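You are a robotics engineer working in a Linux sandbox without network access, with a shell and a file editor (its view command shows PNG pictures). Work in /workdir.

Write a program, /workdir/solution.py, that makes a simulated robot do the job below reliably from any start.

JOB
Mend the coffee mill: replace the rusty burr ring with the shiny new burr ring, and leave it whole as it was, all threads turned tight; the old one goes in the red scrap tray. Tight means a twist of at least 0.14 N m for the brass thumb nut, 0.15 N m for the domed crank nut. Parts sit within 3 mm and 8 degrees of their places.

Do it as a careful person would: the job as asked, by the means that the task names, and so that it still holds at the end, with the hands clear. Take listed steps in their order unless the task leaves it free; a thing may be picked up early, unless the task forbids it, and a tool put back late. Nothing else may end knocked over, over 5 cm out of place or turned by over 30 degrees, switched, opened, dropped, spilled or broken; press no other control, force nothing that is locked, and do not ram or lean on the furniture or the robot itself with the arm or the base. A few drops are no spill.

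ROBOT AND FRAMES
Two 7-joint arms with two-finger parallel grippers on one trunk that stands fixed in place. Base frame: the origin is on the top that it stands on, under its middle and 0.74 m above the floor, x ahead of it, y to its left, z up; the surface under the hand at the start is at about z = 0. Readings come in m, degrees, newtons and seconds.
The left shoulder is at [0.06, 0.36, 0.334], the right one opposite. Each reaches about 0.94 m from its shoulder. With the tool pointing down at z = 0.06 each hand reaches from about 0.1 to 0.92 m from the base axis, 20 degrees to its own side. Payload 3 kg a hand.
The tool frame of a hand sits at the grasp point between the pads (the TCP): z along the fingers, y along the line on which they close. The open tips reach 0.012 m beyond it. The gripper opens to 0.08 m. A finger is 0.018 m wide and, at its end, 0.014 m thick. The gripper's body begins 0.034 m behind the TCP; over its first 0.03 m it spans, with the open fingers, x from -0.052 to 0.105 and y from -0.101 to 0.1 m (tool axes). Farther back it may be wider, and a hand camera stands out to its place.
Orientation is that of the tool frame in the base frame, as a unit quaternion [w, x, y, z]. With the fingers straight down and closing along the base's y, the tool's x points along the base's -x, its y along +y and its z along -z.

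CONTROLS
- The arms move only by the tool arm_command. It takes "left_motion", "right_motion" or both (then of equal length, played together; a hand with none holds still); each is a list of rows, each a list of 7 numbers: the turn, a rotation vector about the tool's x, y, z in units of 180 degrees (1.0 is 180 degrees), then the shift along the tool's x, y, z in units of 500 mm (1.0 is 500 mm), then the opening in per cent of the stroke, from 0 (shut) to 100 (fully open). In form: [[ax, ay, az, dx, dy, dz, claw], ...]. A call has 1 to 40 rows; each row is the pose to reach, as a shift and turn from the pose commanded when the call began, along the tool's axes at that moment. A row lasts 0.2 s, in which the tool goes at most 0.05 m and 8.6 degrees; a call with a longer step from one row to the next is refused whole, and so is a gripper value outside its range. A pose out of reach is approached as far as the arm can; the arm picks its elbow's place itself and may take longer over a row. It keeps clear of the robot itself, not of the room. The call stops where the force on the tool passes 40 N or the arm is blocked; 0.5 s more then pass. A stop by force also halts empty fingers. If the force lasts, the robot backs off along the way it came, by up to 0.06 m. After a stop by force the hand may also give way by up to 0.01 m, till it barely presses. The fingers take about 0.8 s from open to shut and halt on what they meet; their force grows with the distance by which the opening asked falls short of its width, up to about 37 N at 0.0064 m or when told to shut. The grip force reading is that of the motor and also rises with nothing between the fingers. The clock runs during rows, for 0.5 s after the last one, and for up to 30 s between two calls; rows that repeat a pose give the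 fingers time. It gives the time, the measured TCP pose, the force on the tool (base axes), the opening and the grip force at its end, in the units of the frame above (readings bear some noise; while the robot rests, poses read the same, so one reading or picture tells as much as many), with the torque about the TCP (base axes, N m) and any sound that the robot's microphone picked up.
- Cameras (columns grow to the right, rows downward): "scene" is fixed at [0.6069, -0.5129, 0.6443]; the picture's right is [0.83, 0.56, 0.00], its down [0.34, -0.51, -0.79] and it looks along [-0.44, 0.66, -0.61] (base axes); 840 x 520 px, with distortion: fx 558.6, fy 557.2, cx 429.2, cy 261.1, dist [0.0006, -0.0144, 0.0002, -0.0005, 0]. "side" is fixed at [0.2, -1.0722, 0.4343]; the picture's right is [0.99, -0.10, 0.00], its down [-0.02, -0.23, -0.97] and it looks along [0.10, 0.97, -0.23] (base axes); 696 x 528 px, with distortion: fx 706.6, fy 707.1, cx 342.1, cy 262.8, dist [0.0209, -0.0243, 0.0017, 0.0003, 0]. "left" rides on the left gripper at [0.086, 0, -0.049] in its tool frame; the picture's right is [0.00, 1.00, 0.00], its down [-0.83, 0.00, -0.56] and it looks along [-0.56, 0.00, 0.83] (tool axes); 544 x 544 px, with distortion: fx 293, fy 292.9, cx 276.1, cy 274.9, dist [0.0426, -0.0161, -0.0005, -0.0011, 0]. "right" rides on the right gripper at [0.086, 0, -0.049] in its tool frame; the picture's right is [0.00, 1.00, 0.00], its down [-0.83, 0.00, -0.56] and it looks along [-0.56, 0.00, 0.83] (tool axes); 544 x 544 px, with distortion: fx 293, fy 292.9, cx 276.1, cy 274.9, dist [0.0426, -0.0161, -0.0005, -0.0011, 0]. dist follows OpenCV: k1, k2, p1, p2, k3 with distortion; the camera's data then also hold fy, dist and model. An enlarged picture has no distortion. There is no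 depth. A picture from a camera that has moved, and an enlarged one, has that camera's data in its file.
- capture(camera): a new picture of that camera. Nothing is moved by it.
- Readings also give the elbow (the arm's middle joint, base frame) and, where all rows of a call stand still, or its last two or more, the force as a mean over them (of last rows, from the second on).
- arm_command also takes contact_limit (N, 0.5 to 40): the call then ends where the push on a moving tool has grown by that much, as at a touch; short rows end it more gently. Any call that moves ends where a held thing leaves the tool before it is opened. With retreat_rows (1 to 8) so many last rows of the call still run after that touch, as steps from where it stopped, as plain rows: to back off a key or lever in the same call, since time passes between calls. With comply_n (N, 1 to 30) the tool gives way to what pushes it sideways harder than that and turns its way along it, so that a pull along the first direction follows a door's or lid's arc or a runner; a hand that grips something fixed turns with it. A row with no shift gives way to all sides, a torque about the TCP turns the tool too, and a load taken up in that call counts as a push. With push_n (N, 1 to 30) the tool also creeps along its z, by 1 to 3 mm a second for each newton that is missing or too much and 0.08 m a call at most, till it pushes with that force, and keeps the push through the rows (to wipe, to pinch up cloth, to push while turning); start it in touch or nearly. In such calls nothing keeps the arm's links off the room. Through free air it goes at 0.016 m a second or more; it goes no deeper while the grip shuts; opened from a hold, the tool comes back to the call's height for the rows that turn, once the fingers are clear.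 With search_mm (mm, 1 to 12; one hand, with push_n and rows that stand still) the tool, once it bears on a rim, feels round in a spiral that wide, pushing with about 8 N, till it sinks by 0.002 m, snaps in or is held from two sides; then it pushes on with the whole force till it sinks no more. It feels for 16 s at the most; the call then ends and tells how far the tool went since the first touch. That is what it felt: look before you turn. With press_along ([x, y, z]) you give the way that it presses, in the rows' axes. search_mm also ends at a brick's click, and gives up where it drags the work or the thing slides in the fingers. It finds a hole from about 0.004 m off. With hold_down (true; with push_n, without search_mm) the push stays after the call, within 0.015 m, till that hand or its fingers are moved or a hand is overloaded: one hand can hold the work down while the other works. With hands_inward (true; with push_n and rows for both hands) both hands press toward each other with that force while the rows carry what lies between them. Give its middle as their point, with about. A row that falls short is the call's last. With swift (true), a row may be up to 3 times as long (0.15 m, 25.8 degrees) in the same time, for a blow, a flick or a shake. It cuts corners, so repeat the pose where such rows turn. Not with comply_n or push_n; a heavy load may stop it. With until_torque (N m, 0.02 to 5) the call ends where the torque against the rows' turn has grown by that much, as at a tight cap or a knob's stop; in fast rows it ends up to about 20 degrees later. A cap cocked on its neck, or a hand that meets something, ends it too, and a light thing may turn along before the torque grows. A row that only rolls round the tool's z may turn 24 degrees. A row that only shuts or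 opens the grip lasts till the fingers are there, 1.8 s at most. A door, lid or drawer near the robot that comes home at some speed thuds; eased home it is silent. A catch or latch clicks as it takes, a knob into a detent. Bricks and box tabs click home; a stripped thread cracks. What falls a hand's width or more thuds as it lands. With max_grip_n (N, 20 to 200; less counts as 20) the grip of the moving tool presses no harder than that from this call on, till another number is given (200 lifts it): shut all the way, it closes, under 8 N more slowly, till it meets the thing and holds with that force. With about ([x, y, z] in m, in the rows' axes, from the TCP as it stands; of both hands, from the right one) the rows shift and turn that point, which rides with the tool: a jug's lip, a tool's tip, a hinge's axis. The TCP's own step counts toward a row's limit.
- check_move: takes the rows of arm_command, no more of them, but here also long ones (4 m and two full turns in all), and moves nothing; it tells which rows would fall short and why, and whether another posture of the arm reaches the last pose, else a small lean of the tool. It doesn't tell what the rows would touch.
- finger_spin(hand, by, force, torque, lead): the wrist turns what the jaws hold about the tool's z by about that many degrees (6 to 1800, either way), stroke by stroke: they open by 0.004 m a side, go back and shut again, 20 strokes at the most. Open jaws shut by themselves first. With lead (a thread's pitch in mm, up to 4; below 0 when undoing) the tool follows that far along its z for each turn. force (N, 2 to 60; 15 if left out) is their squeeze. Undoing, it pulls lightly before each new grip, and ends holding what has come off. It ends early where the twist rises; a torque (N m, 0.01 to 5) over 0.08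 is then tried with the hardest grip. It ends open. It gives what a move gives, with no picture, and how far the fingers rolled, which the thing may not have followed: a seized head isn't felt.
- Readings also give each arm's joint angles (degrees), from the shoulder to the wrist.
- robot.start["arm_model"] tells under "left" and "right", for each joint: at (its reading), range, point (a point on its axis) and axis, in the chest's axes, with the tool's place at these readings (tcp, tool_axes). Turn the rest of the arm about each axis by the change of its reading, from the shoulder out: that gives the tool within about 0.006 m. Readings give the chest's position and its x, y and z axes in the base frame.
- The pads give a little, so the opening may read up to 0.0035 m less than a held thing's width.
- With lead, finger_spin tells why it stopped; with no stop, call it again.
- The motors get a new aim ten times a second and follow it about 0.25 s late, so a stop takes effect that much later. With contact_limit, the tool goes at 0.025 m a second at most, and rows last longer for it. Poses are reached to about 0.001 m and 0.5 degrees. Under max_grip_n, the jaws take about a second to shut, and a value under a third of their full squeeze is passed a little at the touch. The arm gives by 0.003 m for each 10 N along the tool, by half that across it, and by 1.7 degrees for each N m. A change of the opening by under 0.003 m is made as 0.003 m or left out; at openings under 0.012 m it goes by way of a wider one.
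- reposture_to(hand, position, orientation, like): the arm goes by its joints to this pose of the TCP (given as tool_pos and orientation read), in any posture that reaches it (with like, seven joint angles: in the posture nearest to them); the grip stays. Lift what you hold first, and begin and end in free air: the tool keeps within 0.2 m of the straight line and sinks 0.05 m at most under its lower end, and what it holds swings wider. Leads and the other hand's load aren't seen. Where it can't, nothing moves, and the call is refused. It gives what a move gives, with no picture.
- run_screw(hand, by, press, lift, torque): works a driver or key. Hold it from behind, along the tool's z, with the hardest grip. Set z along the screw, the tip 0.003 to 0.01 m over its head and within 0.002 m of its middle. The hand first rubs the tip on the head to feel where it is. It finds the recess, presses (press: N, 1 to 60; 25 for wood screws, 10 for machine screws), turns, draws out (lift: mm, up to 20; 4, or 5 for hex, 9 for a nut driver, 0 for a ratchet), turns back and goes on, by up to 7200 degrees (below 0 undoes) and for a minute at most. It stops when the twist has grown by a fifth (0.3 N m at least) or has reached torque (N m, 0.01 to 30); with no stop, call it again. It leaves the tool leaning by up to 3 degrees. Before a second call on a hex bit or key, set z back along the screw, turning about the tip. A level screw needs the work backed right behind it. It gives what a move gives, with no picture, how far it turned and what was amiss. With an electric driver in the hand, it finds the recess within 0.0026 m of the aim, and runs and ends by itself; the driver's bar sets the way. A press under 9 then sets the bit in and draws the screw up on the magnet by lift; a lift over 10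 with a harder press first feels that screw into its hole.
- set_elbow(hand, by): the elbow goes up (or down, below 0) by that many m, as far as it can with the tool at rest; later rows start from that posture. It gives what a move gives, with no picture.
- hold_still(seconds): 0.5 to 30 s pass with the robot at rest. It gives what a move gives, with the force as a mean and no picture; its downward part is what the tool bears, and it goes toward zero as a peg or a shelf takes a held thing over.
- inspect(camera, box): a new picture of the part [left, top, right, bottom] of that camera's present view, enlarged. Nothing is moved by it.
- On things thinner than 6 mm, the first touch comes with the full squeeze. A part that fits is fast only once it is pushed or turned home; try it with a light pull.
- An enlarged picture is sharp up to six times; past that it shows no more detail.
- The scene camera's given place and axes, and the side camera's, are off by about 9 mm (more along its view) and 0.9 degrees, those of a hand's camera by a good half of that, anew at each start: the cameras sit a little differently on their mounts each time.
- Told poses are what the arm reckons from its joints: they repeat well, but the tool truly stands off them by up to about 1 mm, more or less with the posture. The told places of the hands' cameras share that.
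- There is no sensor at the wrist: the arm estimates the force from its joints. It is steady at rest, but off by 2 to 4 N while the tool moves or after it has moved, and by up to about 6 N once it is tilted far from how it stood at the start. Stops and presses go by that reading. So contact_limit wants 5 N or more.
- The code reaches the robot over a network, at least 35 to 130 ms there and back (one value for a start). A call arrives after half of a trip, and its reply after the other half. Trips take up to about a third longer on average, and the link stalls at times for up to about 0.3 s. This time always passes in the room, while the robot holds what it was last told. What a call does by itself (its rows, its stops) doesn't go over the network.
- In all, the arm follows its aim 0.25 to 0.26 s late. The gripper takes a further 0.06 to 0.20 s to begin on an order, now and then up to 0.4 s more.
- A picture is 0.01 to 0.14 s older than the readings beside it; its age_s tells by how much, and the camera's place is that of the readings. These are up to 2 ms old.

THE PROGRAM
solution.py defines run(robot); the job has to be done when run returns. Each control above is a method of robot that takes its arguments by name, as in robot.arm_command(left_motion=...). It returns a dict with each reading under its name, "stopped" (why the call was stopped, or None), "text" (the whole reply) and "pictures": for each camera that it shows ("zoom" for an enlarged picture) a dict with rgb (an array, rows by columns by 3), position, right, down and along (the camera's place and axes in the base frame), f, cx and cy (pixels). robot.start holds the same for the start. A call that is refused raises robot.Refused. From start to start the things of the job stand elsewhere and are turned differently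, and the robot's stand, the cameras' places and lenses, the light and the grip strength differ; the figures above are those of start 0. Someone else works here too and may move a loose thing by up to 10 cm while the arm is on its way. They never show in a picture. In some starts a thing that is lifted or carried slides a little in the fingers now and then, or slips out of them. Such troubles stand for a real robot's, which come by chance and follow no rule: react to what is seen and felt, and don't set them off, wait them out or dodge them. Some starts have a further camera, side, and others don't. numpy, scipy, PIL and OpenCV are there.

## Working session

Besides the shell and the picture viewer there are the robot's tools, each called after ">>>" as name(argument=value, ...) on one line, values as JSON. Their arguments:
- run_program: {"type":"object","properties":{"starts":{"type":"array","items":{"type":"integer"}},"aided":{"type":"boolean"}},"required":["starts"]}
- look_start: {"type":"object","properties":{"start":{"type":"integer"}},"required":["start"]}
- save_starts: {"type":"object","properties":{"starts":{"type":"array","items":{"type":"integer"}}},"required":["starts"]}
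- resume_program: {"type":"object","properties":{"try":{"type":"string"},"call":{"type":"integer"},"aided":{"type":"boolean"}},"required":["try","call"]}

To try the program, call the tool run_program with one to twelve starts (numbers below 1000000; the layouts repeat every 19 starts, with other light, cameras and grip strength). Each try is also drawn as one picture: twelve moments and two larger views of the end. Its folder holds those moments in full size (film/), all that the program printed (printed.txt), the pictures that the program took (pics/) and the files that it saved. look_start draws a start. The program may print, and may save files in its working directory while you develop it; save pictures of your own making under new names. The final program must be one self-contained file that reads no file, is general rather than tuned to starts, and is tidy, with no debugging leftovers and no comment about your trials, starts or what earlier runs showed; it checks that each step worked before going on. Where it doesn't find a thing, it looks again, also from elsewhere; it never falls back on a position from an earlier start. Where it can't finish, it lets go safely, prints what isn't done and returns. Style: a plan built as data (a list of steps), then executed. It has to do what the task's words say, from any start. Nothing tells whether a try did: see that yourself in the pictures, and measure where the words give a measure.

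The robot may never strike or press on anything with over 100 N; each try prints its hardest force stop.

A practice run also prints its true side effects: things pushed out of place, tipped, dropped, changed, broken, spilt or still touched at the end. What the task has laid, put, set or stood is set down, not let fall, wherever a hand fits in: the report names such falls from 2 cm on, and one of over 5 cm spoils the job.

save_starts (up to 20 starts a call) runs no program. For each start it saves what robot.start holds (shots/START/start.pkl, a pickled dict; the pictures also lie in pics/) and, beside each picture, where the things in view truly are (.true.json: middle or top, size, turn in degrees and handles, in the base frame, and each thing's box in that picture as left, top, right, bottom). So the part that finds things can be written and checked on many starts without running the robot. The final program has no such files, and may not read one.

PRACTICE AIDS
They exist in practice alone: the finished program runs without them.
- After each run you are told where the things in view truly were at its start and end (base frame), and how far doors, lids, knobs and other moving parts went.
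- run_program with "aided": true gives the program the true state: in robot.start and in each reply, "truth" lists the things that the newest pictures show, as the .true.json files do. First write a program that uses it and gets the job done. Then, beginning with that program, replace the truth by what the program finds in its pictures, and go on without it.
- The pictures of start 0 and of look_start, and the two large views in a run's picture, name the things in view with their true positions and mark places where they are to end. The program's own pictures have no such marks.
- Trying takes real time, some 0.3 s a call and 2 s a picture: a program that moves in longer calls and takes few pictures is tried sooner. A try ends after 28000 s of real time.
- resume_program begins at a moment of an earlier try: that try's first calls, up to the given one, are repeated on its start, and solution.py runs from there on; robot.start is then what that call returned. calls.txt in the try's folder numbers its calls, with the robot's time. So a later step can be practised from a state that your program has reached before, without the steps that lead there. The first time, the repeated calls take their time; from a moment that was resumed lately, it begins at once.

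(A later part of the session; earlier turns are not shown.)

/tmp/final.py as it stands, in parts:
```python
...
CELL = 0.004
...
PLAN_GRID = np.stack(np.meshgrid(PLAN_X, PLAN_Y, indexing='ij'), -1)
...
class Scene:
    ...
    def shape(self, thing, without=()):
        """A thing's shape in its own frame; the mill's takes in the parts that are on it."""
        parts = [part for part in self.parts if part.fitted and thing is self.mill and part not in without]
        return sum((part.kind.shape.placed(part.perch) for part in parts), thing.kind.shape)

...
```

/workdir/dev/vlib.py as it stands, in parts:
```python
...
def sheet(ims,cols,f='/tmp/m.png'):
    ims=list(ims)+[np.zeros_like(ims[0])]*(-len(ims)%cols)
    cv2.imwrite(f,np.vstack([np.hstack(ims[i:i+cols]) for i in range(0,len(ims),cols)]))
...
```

```bash
cd /workdir; sed -n '205,240p;546,625p' runs/046_start60/log.txt | sed -E 's/; the commanded.*//; s/ (tray|leaf|rusty|new|dome|crank|hopper|box)\[\(\[[^]]*\][^]]*\]//g; s/ J\[[^]]*\]//' | grep -v "^ *T$" | cut -c1-170
```

```text
  =check_load  first thumb nut  inside [0.3 0.  0. ][-0.  0.  0.] seen [ 0.3 -0.1 -1.1][-0.1  0.8  0.2] ([136], 0.86)
    #137 t302.6 Rarm5 p[0.1606, 0.0518, 0.0734] F[-0.1, 0.8, 1.6] Tz0.12 w0.0205 g37.9  
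        T thumb[([0.161, 0.051, 0.065], 106.0, 0), ([0.211, 0.191, 0.103], -63.0, 0)]
    #138 t305.0 Rarm9 p[0.16, 0.0528, 0.032] F[0.3, 0.0, 2.0] Tz0.0 w0.0208 g0.0  
        T thumb[([0.16, 0.052, 0.008], 106.0, 0), ([0.211, 0.191, 0.103], -63.0, 0)]
    #139 t305.5 Rarm11 p[0.1598, 0.0524, 0.0309] F[-0.1, -0.3, 1.3] Tz-0.04 w0.0 g29.8 stopped in row 1 (right hand): the held thing left the tool
PRINT take off the first thumb nut: the first thumb nut is not held as it was
  recover  
    #140 t306.2 Rarm1 p[0.1598, 0.0526, 0.031] F[0.0, -0.1, 1.5] Tz-0.04 w0.0 g29.0  
    #141 t307.8 Rarm5 p[0.16, 0.052, 0.0509] F[-0.3, -0.3, 0.4] Tz-0.12 w0.0 g29.3  
    #142 t308.6 Rarm1 p[0.16, 0.0522, 0.0736] F[0.0, -0.2, -1.1] Tz-0.14 w0.0 g29.4  
    #143 t310.1 Rarm5 p[0.1596, 0.0523, 0.2601] F[0.8, 0.6, -1.2] Tz-0.05 w0.0 g29.4  
  find domed nut 
  travel  merit 1.95 to (0.1590,0.1577,0.4600|-170.0,158.0) end (0.1590,0.1577,0.4600|-170.0,158.0) q[ 69.  -0.   2. 100.  19.  91.  60.]
    #144 t312.4 Rrep0 p[0.1588, 0.1576, 0.4598] F[0.8, 0.4, -2.3] Tz0.09 w0.0 g29.4  
    #145 t313.1 Rarm1 p[0.1589, 0.1577, 0.4602] F[-0.4, 0.3, -2.0] Tz0.08 w0.0 g29.9  
    #147 t314.8 Rarm1 p[0.1589, 0.1577, 0.4601] F[-0.4, 0.4, -2.0] Tz0.08 w0.0799 g0.1  
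  =best_match domed nut (0.0996,0.1502,0.0000|150.0,0.0) ([148], 0.63) was (0.0999,0.1473,0.0000|150.0,0.0)
  find new burr ring 
  travel  merit 1.97 to (0.3207,0.0113,0.4600|-170.0,158.0) end (0.3207,0.0113,0.4600|-170.0,158.0) q[ 47.  -8.   1. 108.  14.  98.  38.]
    #149 t317.2 Rrep0 p[0.3204, 0.0124, 0.4594] F[0.2, 0.5, -0.7] Tz0.07 w0.0799 g0.1  
    #150 t318.7 Rarm1 p[0.3205, 0.0109, 0.4597] F[-0.4, 1.6, -0.1] Tz0.09 w0.0799 g0.0  
    #152 t319.6 Rarm1 p[0.3205, 0.0109, 0.4597] F[-0.4, 1.5, -0.1] Tz0.09 w0.0799 g0.1  
  =best_match new burr ring (0.2617,0.0007,0.0000|-168.9,0.0) ([153], 0.66) was (0.2617,0.0009,0.0000|11.2,0.0)
STEP lay_aside first thumb nut call 153 t319.6
  =ease_if_turned  0 1.85
  find first thumb nut 
  hunt first thumb nut 
  travel  merit 1.92 to (0.2197,-0.0516,0.2600|-60.0,180.0) end (0.2636,0.1123,0.2600|30.0,180.0) q[ 63. -30.  -0. 160.  -0.  50. -57.]
    #154 t323.5 Rrep0 p[0.2196, -0.0515, 0.2605] F[-0.2, -0.2, 1.0] Tz0.09 w0.0799 g0.1  
    #155 t324.3 Rarm1 p[0.2196, -0.0516, 0.2604] F[-0.1, -0.2, 1.0] Tz0.1 w0.0799 g0.1  
    #157 t325.1 Rarm1 p[0.2196, -0.0516, 0.2604] F[0.0, -0.3, 0.9] Tz0.1 w0.0799 g0.1  
    #158 t326.1 Rarm2 p[0.2196, -0.0516, 0.2604] F[0.0, -0.2, 0.9] Tz0.1 w0.0799 g0.0  
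    #160 t329.4 Rarm13 p[0.2637, 0.1128, 0.2603] F[0.0, -1.5, -0.2] Tz-0.03 w0.0799 g0.2  
  =locate first thumb nut at [0.16  0.052 0.   ] (0.1625,0.0501,0.0000|0.3,0.0) mid [0.1625 0.0501 0.008 ] ([159, 161], np.float64(0.85)) 6s
STEP lay_aside second thumb nut call 161 t329.4
STEP refit first thumb nut call 365 t711.5
  =ease_if_turned  0 1.85
  =ease_of_taking first thumb nut 1 grips 1.51 0
  pick_up first thumb nut 
  travel  merit 1.51 to (0.1622,0.0503,0.2600|-120.0,180.0) end (0.1622,0.0503,0.2600|-120.0,180.0) q[ 77. -16.  -1. 148.  -0.  48.  16.]
    #366 t716.5 Rrep0 p[0.1619, 0.0503, 0.2597] F[0.5, 0.3, 0.9] Tz-0.06 w0.0797 g0.0  
    #367 t717.3 Rarm1 p[0.162, 0.0504, 0.2597] F[0.4, 0.3, 0.7] Tz-0.06 w0.0797 g0.0  
    #369 t718.7 Rarm1 p[0.162, 0.0504, 0.2597] F[0.5, 0.2, 0.7] Tz-0.07 w0.0392 g0.0  
    #370 t720.5 Rarm6 p[0.1628, 0.0503, 0.0733] F[-0.8, -1.1, 1.2] Tz0.15 w0.0392 g0.1  
  =best_match first thumb nut (0.1607,0.0528,0.0000|0.0,0.0) ([371], 0.66) was (0.1622,0.0503,0.0000|0.0,0.0)
  =locate first thumb nut at [0.162 0.05  0.008] (0.1601,0.0514,0.0224|-179.6,177.5) mid [0.1598 0.0512 0.0144] ([371], np.float64(0.54)) 2s
PRINT screw on the first thumb nut: the first thumb nut has moved
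  recover  
    #372 t724.0 Rarm1 p[0.1628, 0.0503, 0.0733] F[-0.7, -1.1, 1.1] Tz0.16 w0.0481 g0.1  
    #373 t725.8 Rarm6 p[0.1623, 0.0501, 0.0938] F[-1.0, -1.4, -1.4] Tz0.0 w0.0481 g0.0  
    #374 t727.3 Rarm5 p[0.1618, 0.0497, 0.2603] F[0.2, -0.7, -1.2] Tz-0.09 w0.0481 g0.1  
  find domed nut 
  travel  merit 1.96 to (0.1587,0.1606,0.4600|-170.0,158.0) end (0.1587,0.1606,0.4600|-170.0,158.0) q[70.  0.  2. 99. 19. 91. 60.]
    #375 t729.5 Rrep0 p[0.1587, 0.1605, 0.4601] F[-0.6, 0.2, -0.2] Tz0.12 w0.0481 g0.0  
    #376 t730.3 Rarm1 p[0.159, 0.1603, 0.46] F[-0.6, 0.4, -0.4] Tz0.12 w0.0481 g0.0  
    #378 t731.4 Rarm1 p[0.1591, 0.1604, 0.46] F[-0.9, 0.9, 0.0] Tz0.12 w0.0799 g0.2  
  =best_match domed nut (0.0997,0.1499,0.0000|150.0,0.0) ([379], 0.66) was (0.0996,0.1502,0.0000|150.0,0.0)
  find first thumb nut 
  hunt first thumb nut 
  travel  merit 1.92 to (0.2198,-0.0527,0.2600|-60.0,180.0) end (0.2637,0.1112,0.2600|30.0,180.0) q[ 63. -31.  -0. 160.  -0.  50. -57.]
    #380 t735.3 Rrep0 p[0.2199, -0.0526, 0.2604] F[-0.7, -0.1, 0.6] Tz-0.02 w0.0799 g0.0  
    #381 t736.1 Rarm1 p[0.2198, -0.0525, 0.2605] F[-0.7, -0.2, 0.6] Tz-0.01 w0.0799 g0.0  
    #383 t736.9 Rarm1 p[0.2198, -0.0525, 0.2605] F[-0.6, -0.2, 0.6] Tz-0.01 w0.0799 g0.0  
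    #384 t737.9 Rarm2 p[0.2198, -0.0525, 0.2605] F[-0.7, -0.2, 0.7] Tz0.0 w0.0799 g0.0  
    #386 t741.2 Rarm13 p[0.2633, 0.1113, 0.2601] F[-1.1, -1.3, 0.5] Tz-0.13 w0.0799 g0.1  
  =locate first thumb nut at [0.16  0.051 0.   ] (0.1625,0.0503,0.0000|0.0,0.0) mid [0.1625 0.0503 0.008 ] ([385, 387], np.float64(0.87)) 6s
STEP refit first thumb nut call 387 t741.2
  =ease_if_turned  0 1.85
  =ease_of_taking first thumb nut 1 grips 1.52 0
  pick_up first thumb nut 
  travel  merit 1.52 to (0.1625,0.0503,0.2600|-120.0,180.0) end (0.1625,0.0503,0.2600|-120.0,180.0) q[ 77. -16.  -1. 148.  -0.  48.  16.]
    #388 t752.8 Rrep0 p[0.1623, 0.0504, 0.2604] F[0.4, 0.9, 0.0] Tz0.01 w0.0799 g0.2  
    #389 t753.6 Rarm1 p[0.1623, 0.0504, 0.2603] F[0.4, 0.9, -0.1] Tz0.01 w0.0799 g0.1  
    #391 t754.8 Rarm1 p[0.1623, 0.0504, 0.2603] F[0.4, 1.0, -0.1] Tz0.01 w0.0392 g0.2  
    #392 t756.8 Rarm6 p[0.1627, 0.0502, 0.0735] F[-0.5, -0.6, 1.4] Tz-0.1 w0.0392 g0.1  
  =best_match first thumb nut (0.1610,0.0528,0.0000|0.0,0.0) ([393], 0.69) was (0.1625,0.0503,0.0000|0.0,0.0)
  =locate first thumb nut at [0.162 0.05  0.008] (0.1603,0.0515,0.0223|-178.6,177.6) mid [0.1601 0.0513 0.0143] ([393], np.float64(0.55)) 2s
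PRINT screw on the first thumb nut: the first thumb nut has moved
  recover  
    #394 t760.1 Rarm1 p[0.1627, 0.0501, 0.0735] F[-0.6, -0.5, 1.4] Tz-0.1 w0.0481 g0.0  
    #395 t761.8 Rarm6 p[0.1627, 0.0503, 0.0938] F[-1.2, -0.2, -1.1] Tz-0.14 w0.0481 g0.1  
    #396 t763.4 Rarm5 p[0.1622, 0.0501, 0.2597] F[0.4, -0.1, 0.1] Tz0.06 w0.0481 g0.1  
  find domed nut 
  travel  merit 1.96 to (0.1588,0.1603,0.4600|-170.0,158.0) end (0.1588,0.1603,0.4600|-170.0,158.0) q[70.  0.  2. 99. 19. 91. 60.]
    #397 t765.6 Rrep0 p[0.1584, 0.1604, 0.4595] F[-0.6, 1.2, -0.7] Tz0.13 w0.0481 g0.1  
    #398 t766.4 Rarm1 p[0.1585, 0.1605, 0.4597] F[-0.5, 1.5, -0.8] Tz0.13 w0.0481 g0.1  
    #400 t767.6 Rarm1 p[0.1584, 0.1605, 0.4597] F[-0.6, 1.5, -0.8] Tz0.12 w0.0799 g0.1  
  =best_match domed nut (0.1000,0.1497,0.0000|150.0,0.0) ([401], 0.67) was (0.0997,0.1499,0.0000|150.0,0.0)
  find first thumb nut 
  hunt first thumb nut 
  travel  merit 1.92 to (0.2201,-0.0527,0.2600|-60.0,180.0) end (0.2640,0.1113,0.2600|30.0,180.0) q[ 63. -31.  -0. 160.  -0.  50. -57.]
    #402 t771.6 Rrep0 p[0.2203, -0.0528, 0.26] F[-0.9, 0.7, 0.3] Tz0.04 w0.0799 g0.0  
    #403 t772.3 Rarm1 p[0.2203, -0.0526, 0.26] F[-0.9, 0.6, 0.6] Tz0.05 w0.0799 g0.0  
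    #405 t773.2 Rarm1 p[0.2203, -0.0526, 0.26] F[-1.0, 0.7, 0.7] Tz0.04 w0.0799 g0.0  
    #406 t774.2 Rarm2 p[0.2203, -0.0526, 0.2601] F[-0.9, 0.6, 0.6] Tz0.04 w0.0799 g0.0  
    #408 t777.4 Rarm13 p[0.2635, 0.1111, 0.2599] F[-1.1, -1.0, 0.2] Tz0.12 w0.0799 g0.0  
  =locate first thumb nut at [0.16  0.051 0.   ] (0.1588,0.0508,0.0000|0.0,0.0) mid [0.1588 0.0508 0.008 ] ([407, 409], np.float64(0.87)) 5s
STEP refit first thumb nut call 409 t777.4
  =ease_if_turned  0 1.85
  =ease_of_taking first thumb nut 1 grips 1.46 0
  pick_up first thumb nut 
  travel  merit 1.46 to (0.1588,0.0508,0.2600|45.0,180.0) end (0.1588,0.0508,0.2600|-15.0,180.0) q[  77.  -16.   -0.  148.   -0.   48. -148.]
    #410 t784.8 Rrep0 p[0.1588, 0.0504, 0.2596] F[0.5, 2.5, 0.2] Tz0.03 w0.0799 g0.1  
    #411 t785.6 Rarm1 p[0.1589, 0.0506, 0.2596] F[0.4, 2.5, -0.3] Tz0.02 w0.0799 g0.0  
    #413 t787.0 Rarm1 p[0.1589, 0.0506, 0.2595] F[0.3, 2.4, -0.3] Tz0.02 w0.0389 g0.0  
    #414 t788.8 Rarm6 p[0.1584, 0.0507, 0.0735] F[-1.0, 0.3, 1.0] Tz0.07 w0.0389 g0.0  
    #416 t790.2 Rarm4 p[0.1585, 0.0505, 0.0731] F[-0.8, -0.4, 1.2] Tz-0.06 w0.0389 g0.0  
  =best_match first thumb nut (0.1598,0.0516,0.0000|0.0,0.0) ([415, 417], 0.71) was (0.1588,0.0508,0.0000|0.0,0.0)
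  =locate first thumb nut at [0.159 0.051 0.008] (0.1598,0.0516,0.0000|0.0,0.0) mid [0.1598 0.0516 0.008 ] ([415, 417], np.float64(0.61)) 4s
    #418 t795.4 Rarm1 p[0.1596, 0.0514, 0.0733] F[-1.5, 0.4, 0.5] Tz-0.09 w0.0389 g0.1  
    #419 t796.4 Rarm1 p[0.1596, 0.0514, 0.0734] F[-1.5, 0.5, 0.4] Tz-0.1 w0.0389 g0.1  
    #420 t799.5 Rarm13 p[0.1598, 0.0515, 0.0134] F[-0.6, 1.3, 1.6] Tz0.06 w0.0389 g0.1  
    #421 t800.7 Rarm1 p[0.1598, 0.0515, 0.0134] F[-0.8, 0.8, 1.5] Tz0.05 w0.0213 g37.7  
  =check_load  first thumb nut fresh inside [-0.1 -0.  -0.1][0. 0. 0.] seen [ 0.1 -0.1 -1.3][-0.1  0.9  0.1] ([422], 0.81)
    #423 t802.3 Rarm3 p[0.1601, 0.0514, 0.0437] F[-0.9, 0.8, -1.5] Tz-0.1 w0.0213 g38.3  
```

```bash
cd /workdir; cat > /tmp/b.py <<'EOF'
exec(open('/workdir/dev/vlib.py').read())
ims=[]
for r in ['046_start60','046_start50','046_start53','046_start5','046_start6','045_start49']:
    f=sorted(glob.glob(f'runs/{r}/state_*.pkl'),key=lambda f:int(f.split('_')[-1][:-4]))[6]
    D=pickle.load(open(f,'rb')); b=np.unpackbits(D['bare'])[:PLAN_GRID[...,0].size].reshape(PLAN_GRID.shape[:2])
    im=np.dstack([b*200]*3).astype(np.uint8).copy()
    for n,t in D['things'].items():
        if t['pose'] and not t['fitted']:
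            p=t['pose'][0]; cv2.circle(im,(int((p[1]+0.62)/CELL),int((p[0]+0.14)/CELL)),4,(0,0,255) if n in('crank','hopper') else (0,160,0) if 'nut' in n else (255,0,0),-1)
    for k in np.arange(-0.6,0.61,0.2): im[:4,int((k+0.62)/CELL)]=(0,255,255)
    for k in np.arange(0,0.79,0.2): im[int((k+0.14)/CELL),:4]=(0,255,255); im[int((k+0.14)/CELL),-4:]=(0,255,255)
    ims.append(cv2.resize(im[::-1,::-1],None,fx=1.4,fy=1.4))
sheet(ims,3)
EOF
python3 /tmp/b.py
```

```text
(no output)
```

View /tmp/m.png

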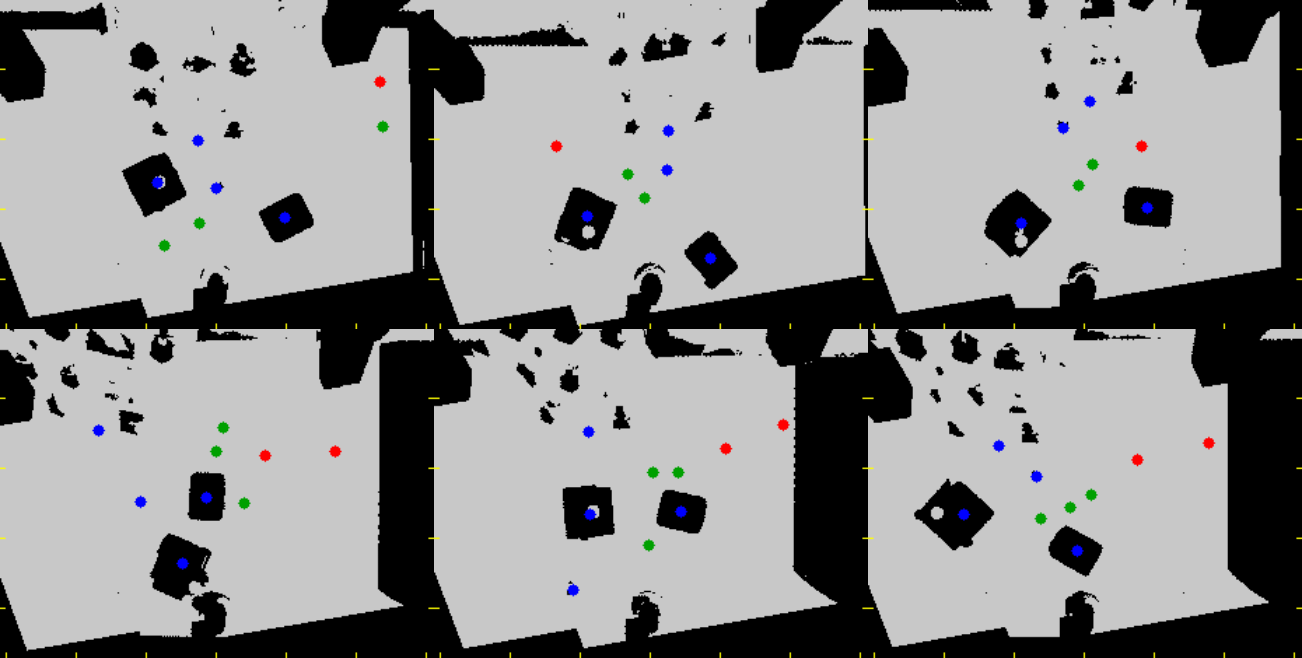

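```bash
cd /workdir; wc -l dev/a[0-9]*_*.py; cat dev/a1_*.py dev/a2_*.py
```

```text
  107 dev/a1_frames.py
  136 dev/a2_shapes.py
  152 dev/a3_sight.py
   90 dev/a4_search.py
  168 dev/a5_reach.py
  114 dev/a6_arm.py
  122 dev/a7_things.py
  349 dev/a8_worker.py
  618 dev/a9_mender.py
 1856 total
"""Mend the coffee mill: strip it, swap the burr ring, build it up again and tighten the nuts."""
from collections import namedtuple
from contextlib import suppress
from functools import cached_property, partial
from itertools import product

import cv2
import numpy as np
from scipy.spatial import ConvexHull
from scipy.spatial.transform import Rotation

# ---------------------------------------------------------------- frames

UP = np.array([0.0, 0.0, 1.0])
FINGERS_DOWN = np.diag([-1.0, 1.0, -1.0])


def vec(x, y, z=0.0):
    return np.array([x, y, z], float)


def turn(axis, degrees):
    return Rotation.from_euler(axis, degrees, degrees=True).as_matrix()


def heading(degrees):
    return vec(np.cos(np.radians(degrees)), np.sin(np.radians(degrees)))


def bearing(v):
    return np.degrees(np.arctan2(v[1], v[0]))


def wrap(degrees, period=360.0):
    return (degrees + period / 2) % period - period / 2


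def unit(v):
    return v / np.maximum(np.linalg.norm(v, axis=-1, keepdims=True), 1e-12)


def level_gap(a, b):
    return float(np.hypot(a[0] - b[0], a[1] - b[1]))


def rotvec(R):
    return Rotation.from_matrix(R).as_rotvec()


class Pose:
    """A rigid frame: origin p and axes R."""

    def __init__(self, p, R=np.eye(3)):
        self.p, self.R = np.array(p, float), np.array(R, float)

    def __matmul__(self, other):
        return Pose(self.p + self.R @ other.p, self.R @ other.R)

    def inv(self):
        return Pose(-self.R.T @ self.p, self.R.T)

    def out(self, points):
        return np.asarray(points, float) @ self.R.T + self.p

    def into(self, points):
        return (np.asarray(points, float) - self.p) @ self.R

    def shifted(self, by):
        return Pose(self.p + by, self.R)

    def raised(self, dz):
        return self.shifted(dz * UP)

    def at_height(self, z):
        return self.raised(z - self.p[2])

    def spun(self, degrees):
        """Turned about the vertical through its own origin."""
        return Pose(self.p, turn('z', degrees) @ self.R)

    def nudged(self, twist):
        """Shifted and turned (a rotation vector) along its own axes."""
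        return self @ Pose(twist[:3], Rotation.from_rotvec(twist[3:]).as_matrix())

    def toward(self, other, share):
        step = Rotation.from_rotvec(share * rotvec(self.R.T @ other.R)).as_matrix()
        return Pose(self.p + share * (other.p - self.p), self.R @ step)

    def angle_to(self, other):
        return float(np.degrees(np.linalg.norm(rotvec(self.R.T @ other.R))))

    @property
    def yaw(self):
        return bearing(self.R[:, 0])

    @property
    def tilt(self):
        return float(np.degrees(np.arccos(np.clip(self.R[2, 2], -1, 1))))


def standing(p, yaw=0.0):
    return Pose(p, turn('z', yaw))


def tool(p, yaw, tilt=0.0):
    """Fingers down, the camera looking toward yaw; a positive tilt swings the camera up over the TCP."""
    return Pose(p, turn('z', yaw) @ FINGERS_DOWN @ turn('y', tilt))


# ---------------------------------------------------------------- shapes of the things

class Shape:
    """Convex pieces (corners, planes) and the edges that a picture can show (two ends, two face normals)."""

    def __init__(self, pieces=(), edges=()):
        self.pieces, self.edges = list(pieces), np.reshape(edges, (-1, 4, 3))

    def __add__(self, other):
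        return Shape(self.pieces + other.pieces, np.concatenate([self.edges, other.edges]))

    def placed(self, pose):
        pieces = []
        for corners, planes in self.pieces:
            normals = planes[:, :3] @ pose.R.T
            pieces.append((pose.out(corners), np.c_[normals, planes[:, 3] - normals @ pose.p]))
        return Shape(pieces, np.concatenate([pose.out(self.edges[:, :2]), self.edges[:, 2:] @ pose.R.T], 1))

    def at(self, x, y, z=0.0):
        return self.placed(Pose((x, y, z)))

    def plain(self):
        """The same bulk, with no edges to match."""
        return Shape(self.pieces)

    @property
    def corners(self):
        return np.concatenate([corners for corners, _ in self.pieces])

    def distance(self, points):
        """A lower bound of the distance from each point."""
        nearest = np.full(points.shape[:-1], np.inf)
        for corners, planes in self.pieces:
            gap = np.linalg.norm(points - np.clip(points, corners.min(0), corners.max(0)), axis=-1)
            near = gap < 0.14
            beyond = (points[near] @ planes[:, :3].T + planes[:, 3]).max(-1)
            gap[near] = np.where(beyond < 0, beyond, np.maximum(beyond, gap[near]))
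            nearest = np.minimum(nearest, gap)
        return nearest

    def hides(self, points, eye):
        hidden = np.zeros(len(points), bool)
        for _, planes in self.pieces:
            near = points @ planes[:, :3].T + planes[:, 3] + 2e-4
            rise = planes[:, :3] @ eye + planes[:, 3] - near
            crossing = -near / np.where(np.abs(rise) < 1e-9, 1e-9, rise)
            enters = np.where(rise < 0, crossing, 0).max(1, initial=0)
            hidden |= enters < np.where(rise >= 0, crossing, 1).min(1, initial=1)
        return hidden


def solid(corners):
    hull = ConvexHull(corners)
    normals = hull.equations[:, :3]
    edges = [[*hull.points[np.delete(hull.simplices[face], k)], normals[face], normals[other]]
             for face in range(len(normals)) for k, other in enumerate(hull.neighbors[face])
             if other > face and normals[face] @ normals[other] < 0.99999]
    return Shape([(hull.points[hull.vertices], np.unique(hull.equations.round(7), axis=0))], edges)


def layer(outline, z):
    return np.c_[outline, np.full(len(outline), z)]


def prism(outline, low, high):
    return solid(np.r_[layer(outline, low), layer(outline, high)])


def disc(radius, sides=32):
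    return np.array([radius * heading(360 * i / sides)[:2] for i in range(sides)])


def oblong(length, width):
    return np.array([(1, 1), (-1, 1), (-1, -1), (1, -1)]) * [length / 2, width / 2]


def lathe(*profile, sides=32):
    """A convex body of revolution from (radius, height) pairs."""
    return solid(np.concatenate([layer(disc(radius, sides), z) for radius, z in profile]))


def rod(a, b, radius):
    ends = Rotation.align_vectors([b - a], [UP])[0].apply(layer(disc(radius, 10), 0))
    return solid(np.r_[a + ends, b + ends])


def mark(outline, z):
    """The rim of a hole or hollow in a level face."""
    points = layer(outline, z)
    return Shape(edges=[[a, b, UP, -UP] for a, b in zip(points, np.roll(points, -1, 0))])


def mirrored(quarter):
    quarter = np.array(quarter)
    half = np.r_[quarter, quarter[::-1] * [-1, 1]]
    return np.r_[half, -half]


STUD_REACH, STUD_BEARING, PLATE_TOP = 0.068, 45.0, 0.090
STUDS = [STUD_REACH * heading(STUD_BEARING + half_turn) for half_turn in (0, 180)]
KNOB_REACH, PITCH, THREAD_LENGTH = 0.079, 0.001, 0.006

RING_OUTLINE = mirrored([(0.0228, 0.0), (0.0197, 0.0114), (0.0131, 0.018)])
RING = prism(RING_OUTLINE, 0, 0.022) + mark(disc(0.0138), 0.022)
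THUMB_NUT = lathe((0.007, 0), (0.007, 0.005)) + lathe((0.0108, 0.004), (0.0108, 0.016)) + mark(disc(0.0033, 16), 0.016)
DOME_NUT = (lathe((0.0073, 0), (0.0073, 0.006)) + lathe((0.012, 0.0052), (0.012, 0.0139)) +
            lathe((0.011, 0.013), (0.011, 0.017), (0.004, 0.019)) + mark(disc(0.011), 0.017))
KNOB = (lathe((0.0058, 0.005), (0.0058, 0.014), sides=16) + mark(disc(0.008), 0.038) +
        lathe((0.0058, 0.0127), (0.012, 0.019), (0.012, 0.0318), (0.008, 0.038)))
CRANK = (lathe((0.01, 0), (0.01, 0.014)) + mark(oblong(0.008, 0.008), 0.014) +
         prism(oblong(0.084, 0.0112), 0, 0.0053).at(0.042, 0) + KNOB.at(KNOB_REACH, 0))
CUP = lathe((0.028, 0.022), (0.031, 0.04), (0.0317, 0.056), sides=48)
HOPPER = (prism(mirrored([(0.0788, 0.0088), (0.0768, 0.0108)]), 0, 0.005) + lathe((0.0294, 0.004), (0.0294, 0.016)) +
          lathe((0.028, 0.016), (0.028, 0.022)).plain() + CUP +
          mark(disc(0.0289, 48), 0.056) + mark(disc(0.01), 0.0567) +
          mark(disc(0.0036, 16), 0.005).at(STUD_REACH, 0) + mark(disc(0.0036, 16), 0.005).at(-STUD_REACH, 0))
BOX = (prism(oblong(0.136, 0.136), 0, 0.008) + prism(oblong(0.116, 0.116), 0, 0.086) +
       prism(oblong(0.128, 0.128), 0.082, PLATE_TOP) + prism(oblong(0.016, 0.02), 0.023, 0.04).at(0, -0.066).plain() +
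       lathe((0.005, 0.1), (0.005, 0.147), sides=16) + prism(oblong(0.007, 0.007), 0.146, 0.161) +
       lathe((0.003, 0.16), (0.003, 0.174), sides=16) +
       sum((lathe((0.003, 0.089), (0.003, 0.108), sides=16).at(*stud) for stud in STUDS), Shape()))
TRAY_FLOOR = 0.004
TRAY = (Shape(edges=prism(mirrored([(0.065, 0.042), (0.0627, 0.0477), (0.057, 0.05)]), 0, 0.022).edges) +
        sum((prism(oblong(0.116, 0.003), 0, 0.022).at(0, side * 0.048) + prism(oblong(0.003, 0.086), 0, 0.022).at(side * 0.063, 0)
             for side in (-1, 1)), Shape()).plain())
LEAFLET = solid([(x, y, z) for x in (-0.21, 0.21) for y, z in ((0, 0), (0.139, 0.265), (0.193, 0))])


def finger_shape(width):
    """Both fingers in the tool frame."""
    pad = prism(oblong(0.018, 0.014), -0.0063, 0.009).at(0, 0.007)
    stem = solid(np.r_[layer(oblong(0.018, 0.012) + [0, 0.01], -0.006), layer(oblong(0.024, 0.024) + [0, 0.032], -0.04)])
    finger = (pad + stem).plain().at(0, width / 2)
    return finger + finger.placed(standing(np.zeros(3), 180))
```

```bash
cd /workdir; cat dev/a5_*.py dev/a6_*.py
```

```text
# ---------------------------------------------------------------- reach and clearance

class Chain:
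    """Forward and inverse kinematics of one arm, for many postures at once."""

    def __init__(self, start, side):
        model = start['arm_model'][side]
        chest = Pose(start['chest position'], np.array(start['chest axes']).T)
        self.at, self.limits = np.radians(model['at']), np.radians(model['range'])
        self.points, self.axes = chest.out(model['point']), unit(np.array(model['axis']) @ chest.R.T)
        self.tcp = chest @ Pose(model['tcp'], Rotation.from_matrix(np.array(model['tool_axes']).T).as_matrix())
        self.shoulder = self.points[0]

    def forward(self, Q):
        R, t = np.tile(np.eye(3), (len(Q), 1, 1)), np.zeros((len(Q), 3))
        points, axes = [], []
        for i, (point, axis) in enumerate(zip(self.points, self.axes)):
            points.append(R @ point + t)
            axes.append(R @ axis)
            K, a = np.cross(np.eye(3), axis), (Q[:, i] - self.at[i])[:, None, None]
            R = R @ (np.eye(3) + np.sin(a) * K + (1 - np.cos(a)) * (K @ K))
            t = points[-1] - R @ point
        return R @ self.tcp.p + t, R @ self.tcp.R, np.stack(points, 1), np.stack(axes, 1)

    def solve(self, goal, Q, rounds=25):
        """Postures near Q that reach the goal, and which of them do."""
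        for _ in range(rounds):
            p, R, points, axes = self.forward(Q)
            error = np.c_[goal.p - p, 0.3 * rotvec(goal.R @ R.transpose(0, 2, 1))]
            reached = np.linalg.norm(error, axis=1) < 5e-4
            if reached.all():
                break
            J = np.concatenate([np.cross(axes, p[:, None] - points), 0.3 * axes], 2)
            step = (J @ np.linalg.solve(J.transpose(0, 2, 1) @ J + 1e-4 * np.eye(6), error[..., None]))[..., 0]
            step *= np.minimum(1, 0.5 / (np.abs(step).max(1, keepdims=True) + 1e-9))
            Q = np.clip(Q + step, self.limits[:, 0], self.limits[:, 1])
        return Q, reached

    def seeds(self, goal):
        """Elbow-up postures with several swivels, wrist bends and rolls, as starts for solve."""
        facing = np.radians(bearing(goal.p - self.shoulder)) * np.sign(self.axes[0][2])
        return np.array([[facing - s, 0.3, s, 2.1, w, 0.7, r] for s in (-0.7, 0.0, 0.5, 1.0)
                         for w in (-1.6, 0.0, 1.6) for r in (-2.9, -0.8, 1.3)])

    def slack(self, Q):
        """Degrees left to the nearest joint limit, or to the stretched elbow."""
        left = np.degrees(np.minimum(Q - self.limits[:, 0], self.limits[:, 1] - Q).min(1))
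        return np.minimum(left, np.degrees(Q[:, 3]) - STRETCHED)

    def balls(self, Q):
        """Centres of the balls (radii LINK_RADII) that stand for the links from the upper arm to the wrist."""
        p, R, points, axes = self.forward(Q)
        shoulder, upper, elbow, wrist = points[:, 0], points[:, 2], points[:, 3], points[:, 4]
        back = -R[:, :, 2]
        bend = elbow + unit(np.cross(axes[:, 3], axes[:, 4])) * 0.0825
        bend = wrist + axes[:, 4] * ((bend - wrist) * axes[:, 4]).sum(1, keepdims=True)
        return np.stack([0.5 * (shoulder + upper), upper, elbow, bend, 0.67 * bend + 0.33 * wrist,
                         0.33 * bend + 0.67 * wrist, wrist, p + 0.24 * back, p + 0.19 * back, p + 0.14 * back], 1)


STRETCHED, PEDESTAL_MARGIN = 33, 0.036
LINK_RADII = np.array([0.07, 0.08, 0.1, 0.075, 0.065, 0.075, 0.085, 0.055, 0.055, 0.048])
MAST = (lathe((0.047, 0), (0.047, 0.1), sides=12) + prism(oblong(0.162, 0.05), 0.085, 0.118).at(-0.009, 0) +
        rod(vec(0, 0, 0.1), vec(-0.16, 0, 1.0), 0.022))
PEDESTAL = (prism(oblong(0.16, 0.19), 0, 0.08).at(-0.08, 0) + lathe((0.095, 0), (0.09, 0.06), (0.07, 0.15), sides=12) +
            lathe((0.07, 0.15), (0.07, 0.4), sides=12))
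BACK_WALL = prism(oblong(0.4, 2.0), 0, 1.2).at(0.89, 0)


def hand_balls(width, load=Shape()):
    """The gripper, its camera and what it holds, as balls (x, y, z, radius) in the tool frame."""
    balls = [(0, y, z, 0.023) for y in np.linspace(-0.08, 0.08, 9) for z in (-0.055, -0.085)]
    balls += [(0.091, 0, -0.064, 0.021), (0.096, 0, -0.045, 0.01), (0.06, 0, -0.085, 0.01), (-0.04, 0, -0.058, 0.018), (-0.04, 0, -0.074, 0.018)]
    balls += [(0, -0.065, -0.127, 0.03), (0, 0.07, -0.118, 0.02)]
    for side in (-1, 1):
        balls += [(0, side * (width / 2 + 0.007), 0.002, 0.01), (0, side * (width / 2 + 0.016), -0.022, 0.012)]
    for corners, _ in load.pieces:
        balls += [(*corner, 0.002) for corner in corners[::1 + len(corners) // 12]]
    return np.array(balls)


def clears_ground(pose, ground=0.0):
    """Whether the finger tips, the camera and the body of a leaning hand stay off a level surface."""
    tips = pose.out([(0.009, 0, 0.012), (-0.009, 0, 0.012)])
    body = pose.out([(0.105, 0, -0.036), (-0.052, 0, -0.034), (0, 0.1, -0.034), (0, -0.1, -0.034)])
    return tips[:, 2].min() > ground + 0.0005 and body[:, 2].min() > ground + 0.004


def between(start, goal, shift, angle):
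    """Poses along the straight way from start to goal, in steps of at most shift and angle."""
    count = int(max(1, np.ceil(np.linalg.norm(goal.p - start.p) / shift), np.ceil(start.angle_to(goal) / angle - 1e-6)))
    return [start.toward(goal, (i + 1) / count) for i in range(count)]


Route = namedtuple('Route', 'merit path posture choice')
COMFORTABLE, HOPELESS = 1.87, -9.0


class Planner:
    """Finds postures in which the working arm follows a path, clear of the robot itself and of the things."""

    def __init__(self, chain):
        self.chain, self.body = chain, MAST
        self.own_pedestal = PEDESTAL.at(*chain.shoulder[:2])
        self.pedestals = self.own_pedestal + PEDESTAL.at(*chain.shoulder[:2] * [1, -1])

    def mind(self, idle_chain, joints):
        """Takes in how the other arm stands."""
        _, _, points, axes = idle_chain.forward(joints[None])
        shoulder, across = idle_chain.shoulder, 0.11 * axes[0, 1]
        self.body = (MAST + PEDESTAL.at(*shoulder[:2]) + rod(shoulder - across, shoulder + across, 0.07) +
                     rod(shoulder, points[0, 3], 0.07))

    def link_room(self, Q, things):
        balls = self.chain.balls(Q)
        room = np.minimum((self.body + BACK_WALL + things).distance(balls), balls[..., 2])
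        room[:, 5:] = np.minimum(room[:, 5:], self.own_pedestal.distance(balls[:, 5:]))
        return (room - LINK_RADII).min(1)

    def hand_room(self, poses, balls, things):
        """The hand's least clearance from the arms' pedestals and from all else."""
        centres = np.array([pose.out(balls[:, :3]) for pose in poses])
        return [(shape.distance(centres) - balls[:, 3]).min() for shape in (self.pedestals, self.body + BACK_WALL + things)]

    def swing_room(self, start, goal, balls, things):
        """The least clearance on the way by the joints from one posture to another."""
        Q = np.linspace(start, goal, 24)
        p, R, _, _ = self.chain.forward(Q)
        kept_off, room = self.hand_room(map(Pose, p, R), balls, things)
        return min(self.link_room(Q, things).min(), kept_off - 0.02, room, p[:, 2].min() - 0.1)

    def follow(self, path, balls, things, hand_things):
        """The merit (up to 2) of a path and the best posture to begin it in, or None."""
        poses = path[:1] + [pose for a, b in zip(path, path[1:]) for pose in between(a, b, 0.05, 24)]
        kept_off, room = self.hand_room(poses, balls, hand_things)
        if room < 0.002 or kept_off < 0.012:
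            return None
        first, reached = self.chain.solve(path[0], self.chain.seeds(path[0]), 30)
        first = first[reached]
        Q, trail = first, []
        for pose in poses:
            if not len(Q):
                return None
            Q, reached = self.chain.solve(pose, Q, 8)
            kept = reached & (self.chain.slack(Q) > 2)
            first, Q, trail = first[kept], Q[kept], [step[kept] for step in trail + [Q]]
        if not len(Q):
            return None
        flat = np.concatenate(trail)
        slack = self.chain.slack(flat).reshape(len(trail), -1).min(0)
        room = np.minimum(room, self.link_room(flat, things).reshape(len(trail), -1).min(0))
        merit = np.minimum(slack / 15, 1) + np.minimum(room / 0.025, 1) - np.abs(first[:, [2, 4]]) @ [0.35, 0.1]
        merit -= max(PEDESTAL_MARGIN - kept_off, 0) / 0.013
        best = np.where(room > 0, merit, HOPELESS).argmax()
        return (merit[best], first[best]) if room[best] > 0 else None

    def routes(self, options, balls, things, hand_things):
        """The usable ones of some (drawback, path, choice) options, best first; the search ends at a comfortable one."""
        routes = []
        for drawback, path, choice in sorted(options, key=lambda option: option[0]):
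            if routes and routes[0].merit > COMFORTABLE - drawback:
                break
            followed = self.follow(path, balls, things, hand_things)
            if followed:
                routes = sorted(routes + [Route(followed[0] - drawback, path, followed[1], choice)], key=lambda route: -route.merit)
        return routes


# ---------------------------------------------------------------- driving an arm

ROW_SHIFT, ROW_TURN, ROW_ROLL, MAX_ROWS, FULL_OPENING = 0.04, 8.0, 23.9, 40, 0.08


class Trouble(Exception):
    """A step did not go as planned."""


class NoWay(Trouble):
    """The arm can't get where it should."""


class Arm:
    """One arm: its last readings, the pose it was last told (aim), its moves and its camera."""

    def __init__(self, robot, side):
        self.robot, self.side, self.chain = robot, side, Chain(robot.start, side)
        self.note(robot.start)
        self.aim, self.opening, self.mount = self.pose, min(self.width, FULL_OPENING), NOMINAL_MOUNT
        self.lens = robot.start['pictures'][side]

    def note(self, reply):
        w, x, y, z = reply[self.side + '_orientation']
        self.pose = Pose(reply[self.side + '_tool_pos'], Rotation.from_quat([x, y, z, w]).as_matrix())
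        self.joints = np.radians(reply[self.side + '_joint angles'])
        self.width = reply[self.side + '_gripper_width']
        self.force = np.array(reply[self.side + '_ft_force'])
        self.torque = np.array(reply[self.side + '_wrist_torque'])
        self.stopped = reply.get('stopped') or ('out of reach' if 'out of reach' in reply.get('text', '') else None)

    @property
    def sag(self):
        """How far the tool stands above (or below) its aim."""
        return self.pose.p[2] - self.aim.p[2]

    def rows(self, path):
        rows, turned = [], np.zeros(3)
        for pose, opening in path:
            local = self.aim.inv() @ pose
            shortest = rotvec(local.R) / np.pi
            turned = min(shortest, shortest - 2 * unit(shortest), key=lambda way, last=turned: np.linalg.norm(way - last))
            rows.append([*turned.tolist(), *(local.p / 0.5).tolist(), float(100 * min(opening / FULL_OPENING, 1))])
        return {self.side + '_motion': rows}

    def reaches(self, poses):
        """Whether the robot says that it can pass through these poses from where it stands."""
        return 'fall short' not in self.robot.check_move(**self.rows([(pose, self.opening) for pose in poses]))['text']

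    def play(self, path, **limits):
        """Runs a list of (pose, opening) and tells whether it ran to its end."""
        for first in range(0, len(path), MAX_ROWS):
            part = path[first:first + MAX_ROWS]
            self.note(self.robot.arm_command(**self.rows(part), **limits))
            self.aim, self.opening = part[-1]
            if self.stopped:
                self.aim = self.pose
                return False
        return True

    def go(self, goal, opening=None, shift=ROW_SHIFT, rest=0, **limits):
        local = self.aim.inv() @ goal
        rolls_only = np.abs(np.r_[local.p[:2], local.R[:2, 2]]).max() < 1e-7
        poses = between(self.aim, goal, shift, ROW_ROLL if rolls_only else ROW_TURN) + [goal] * rest
        return self.play([(pose, self.opening if opening is None else opening) for pose in poses], **limits)

    def grip(self, opening):
        return self.play([(self.aim, opening)])

    def feel_in(self):
        """Presses the held thing down and feels round in a spiral till it sinks."""
        self.play([(self.aim, 0)] * 3, push_n=8, search_mm=3, press_along=(-self.aim.R[2]).tolist())
        self.aim = self.pose

    def resists(self, twist):
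        """Whether the nut between the fingers withstands this twist (N m) in the way that tightens it."""
        self.note(self.robot.finger_spin(hand=self.side, by=12, force=60, torque=twist, lead=1000 * PITCH))
        self.aim = self.pose
        return 'torque asked' in (self.stopped or '')

    def swing(self, goal, joints):
        """Goes by the joints to a pose in free air; tells whether the robot agreed to."""
        x, y, z, w = Rotation.from_matrix(goal.R).as_quat().tolist()
        try:
            self.note(self.robot.reposture_to(hand=self.side, position=goal.p.tolist(), orientation=[w, x, y, z],
                                              like=np.degrees(joints).tolist()))
        except self.robot.Refused:
            return False
        self.aim = self.pose if self.stopped else goal
        return True

    def fold(self, degrees):
        """Goes to these joint angles; tells whether the robot agreed to."""
        p, R, _, _ = self.chain.forward(np.radians([degrees]))
        return self.swing(Pose(p[0], R[0]), np.radians(degrees))

    def insist(self, done):
        if not done:
            raise Trouble(f'the {self.side} arm was stopped: {self.stopped}')

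    def look(self, point=None, size=0.0, load=Shape()):
        """A picture of `size` m round a point, or of all that the camera sees; the load may hide some of it."""
        side = len(self.lens['rgb'])
        middle, half = np.full(2, side / 2), side / 2
        if point is not None:
            x, y, depth = (self.pose @ self.mount).into(point)
            half = np.clip(self.lens['f'] * size / 2 / max(depth, 0.02), side / 12, half)
            middle = [self.lens['cx'], self.lens['cy']] + self.lens['f'] * np.array([x, y]) / max(depth, 0.02)
        left, top = np.clip(middle - half, 0, side - 2 * half).astype(int).tolist()
        box = [left, top, left + int(2 * half), top + int(2 * half)]
        picture = self.robot.inspect(camera=self.side, box=box)['pictures']['zoom']
        return View(picture, finger_shape(self.width) + load, self.mount)
```

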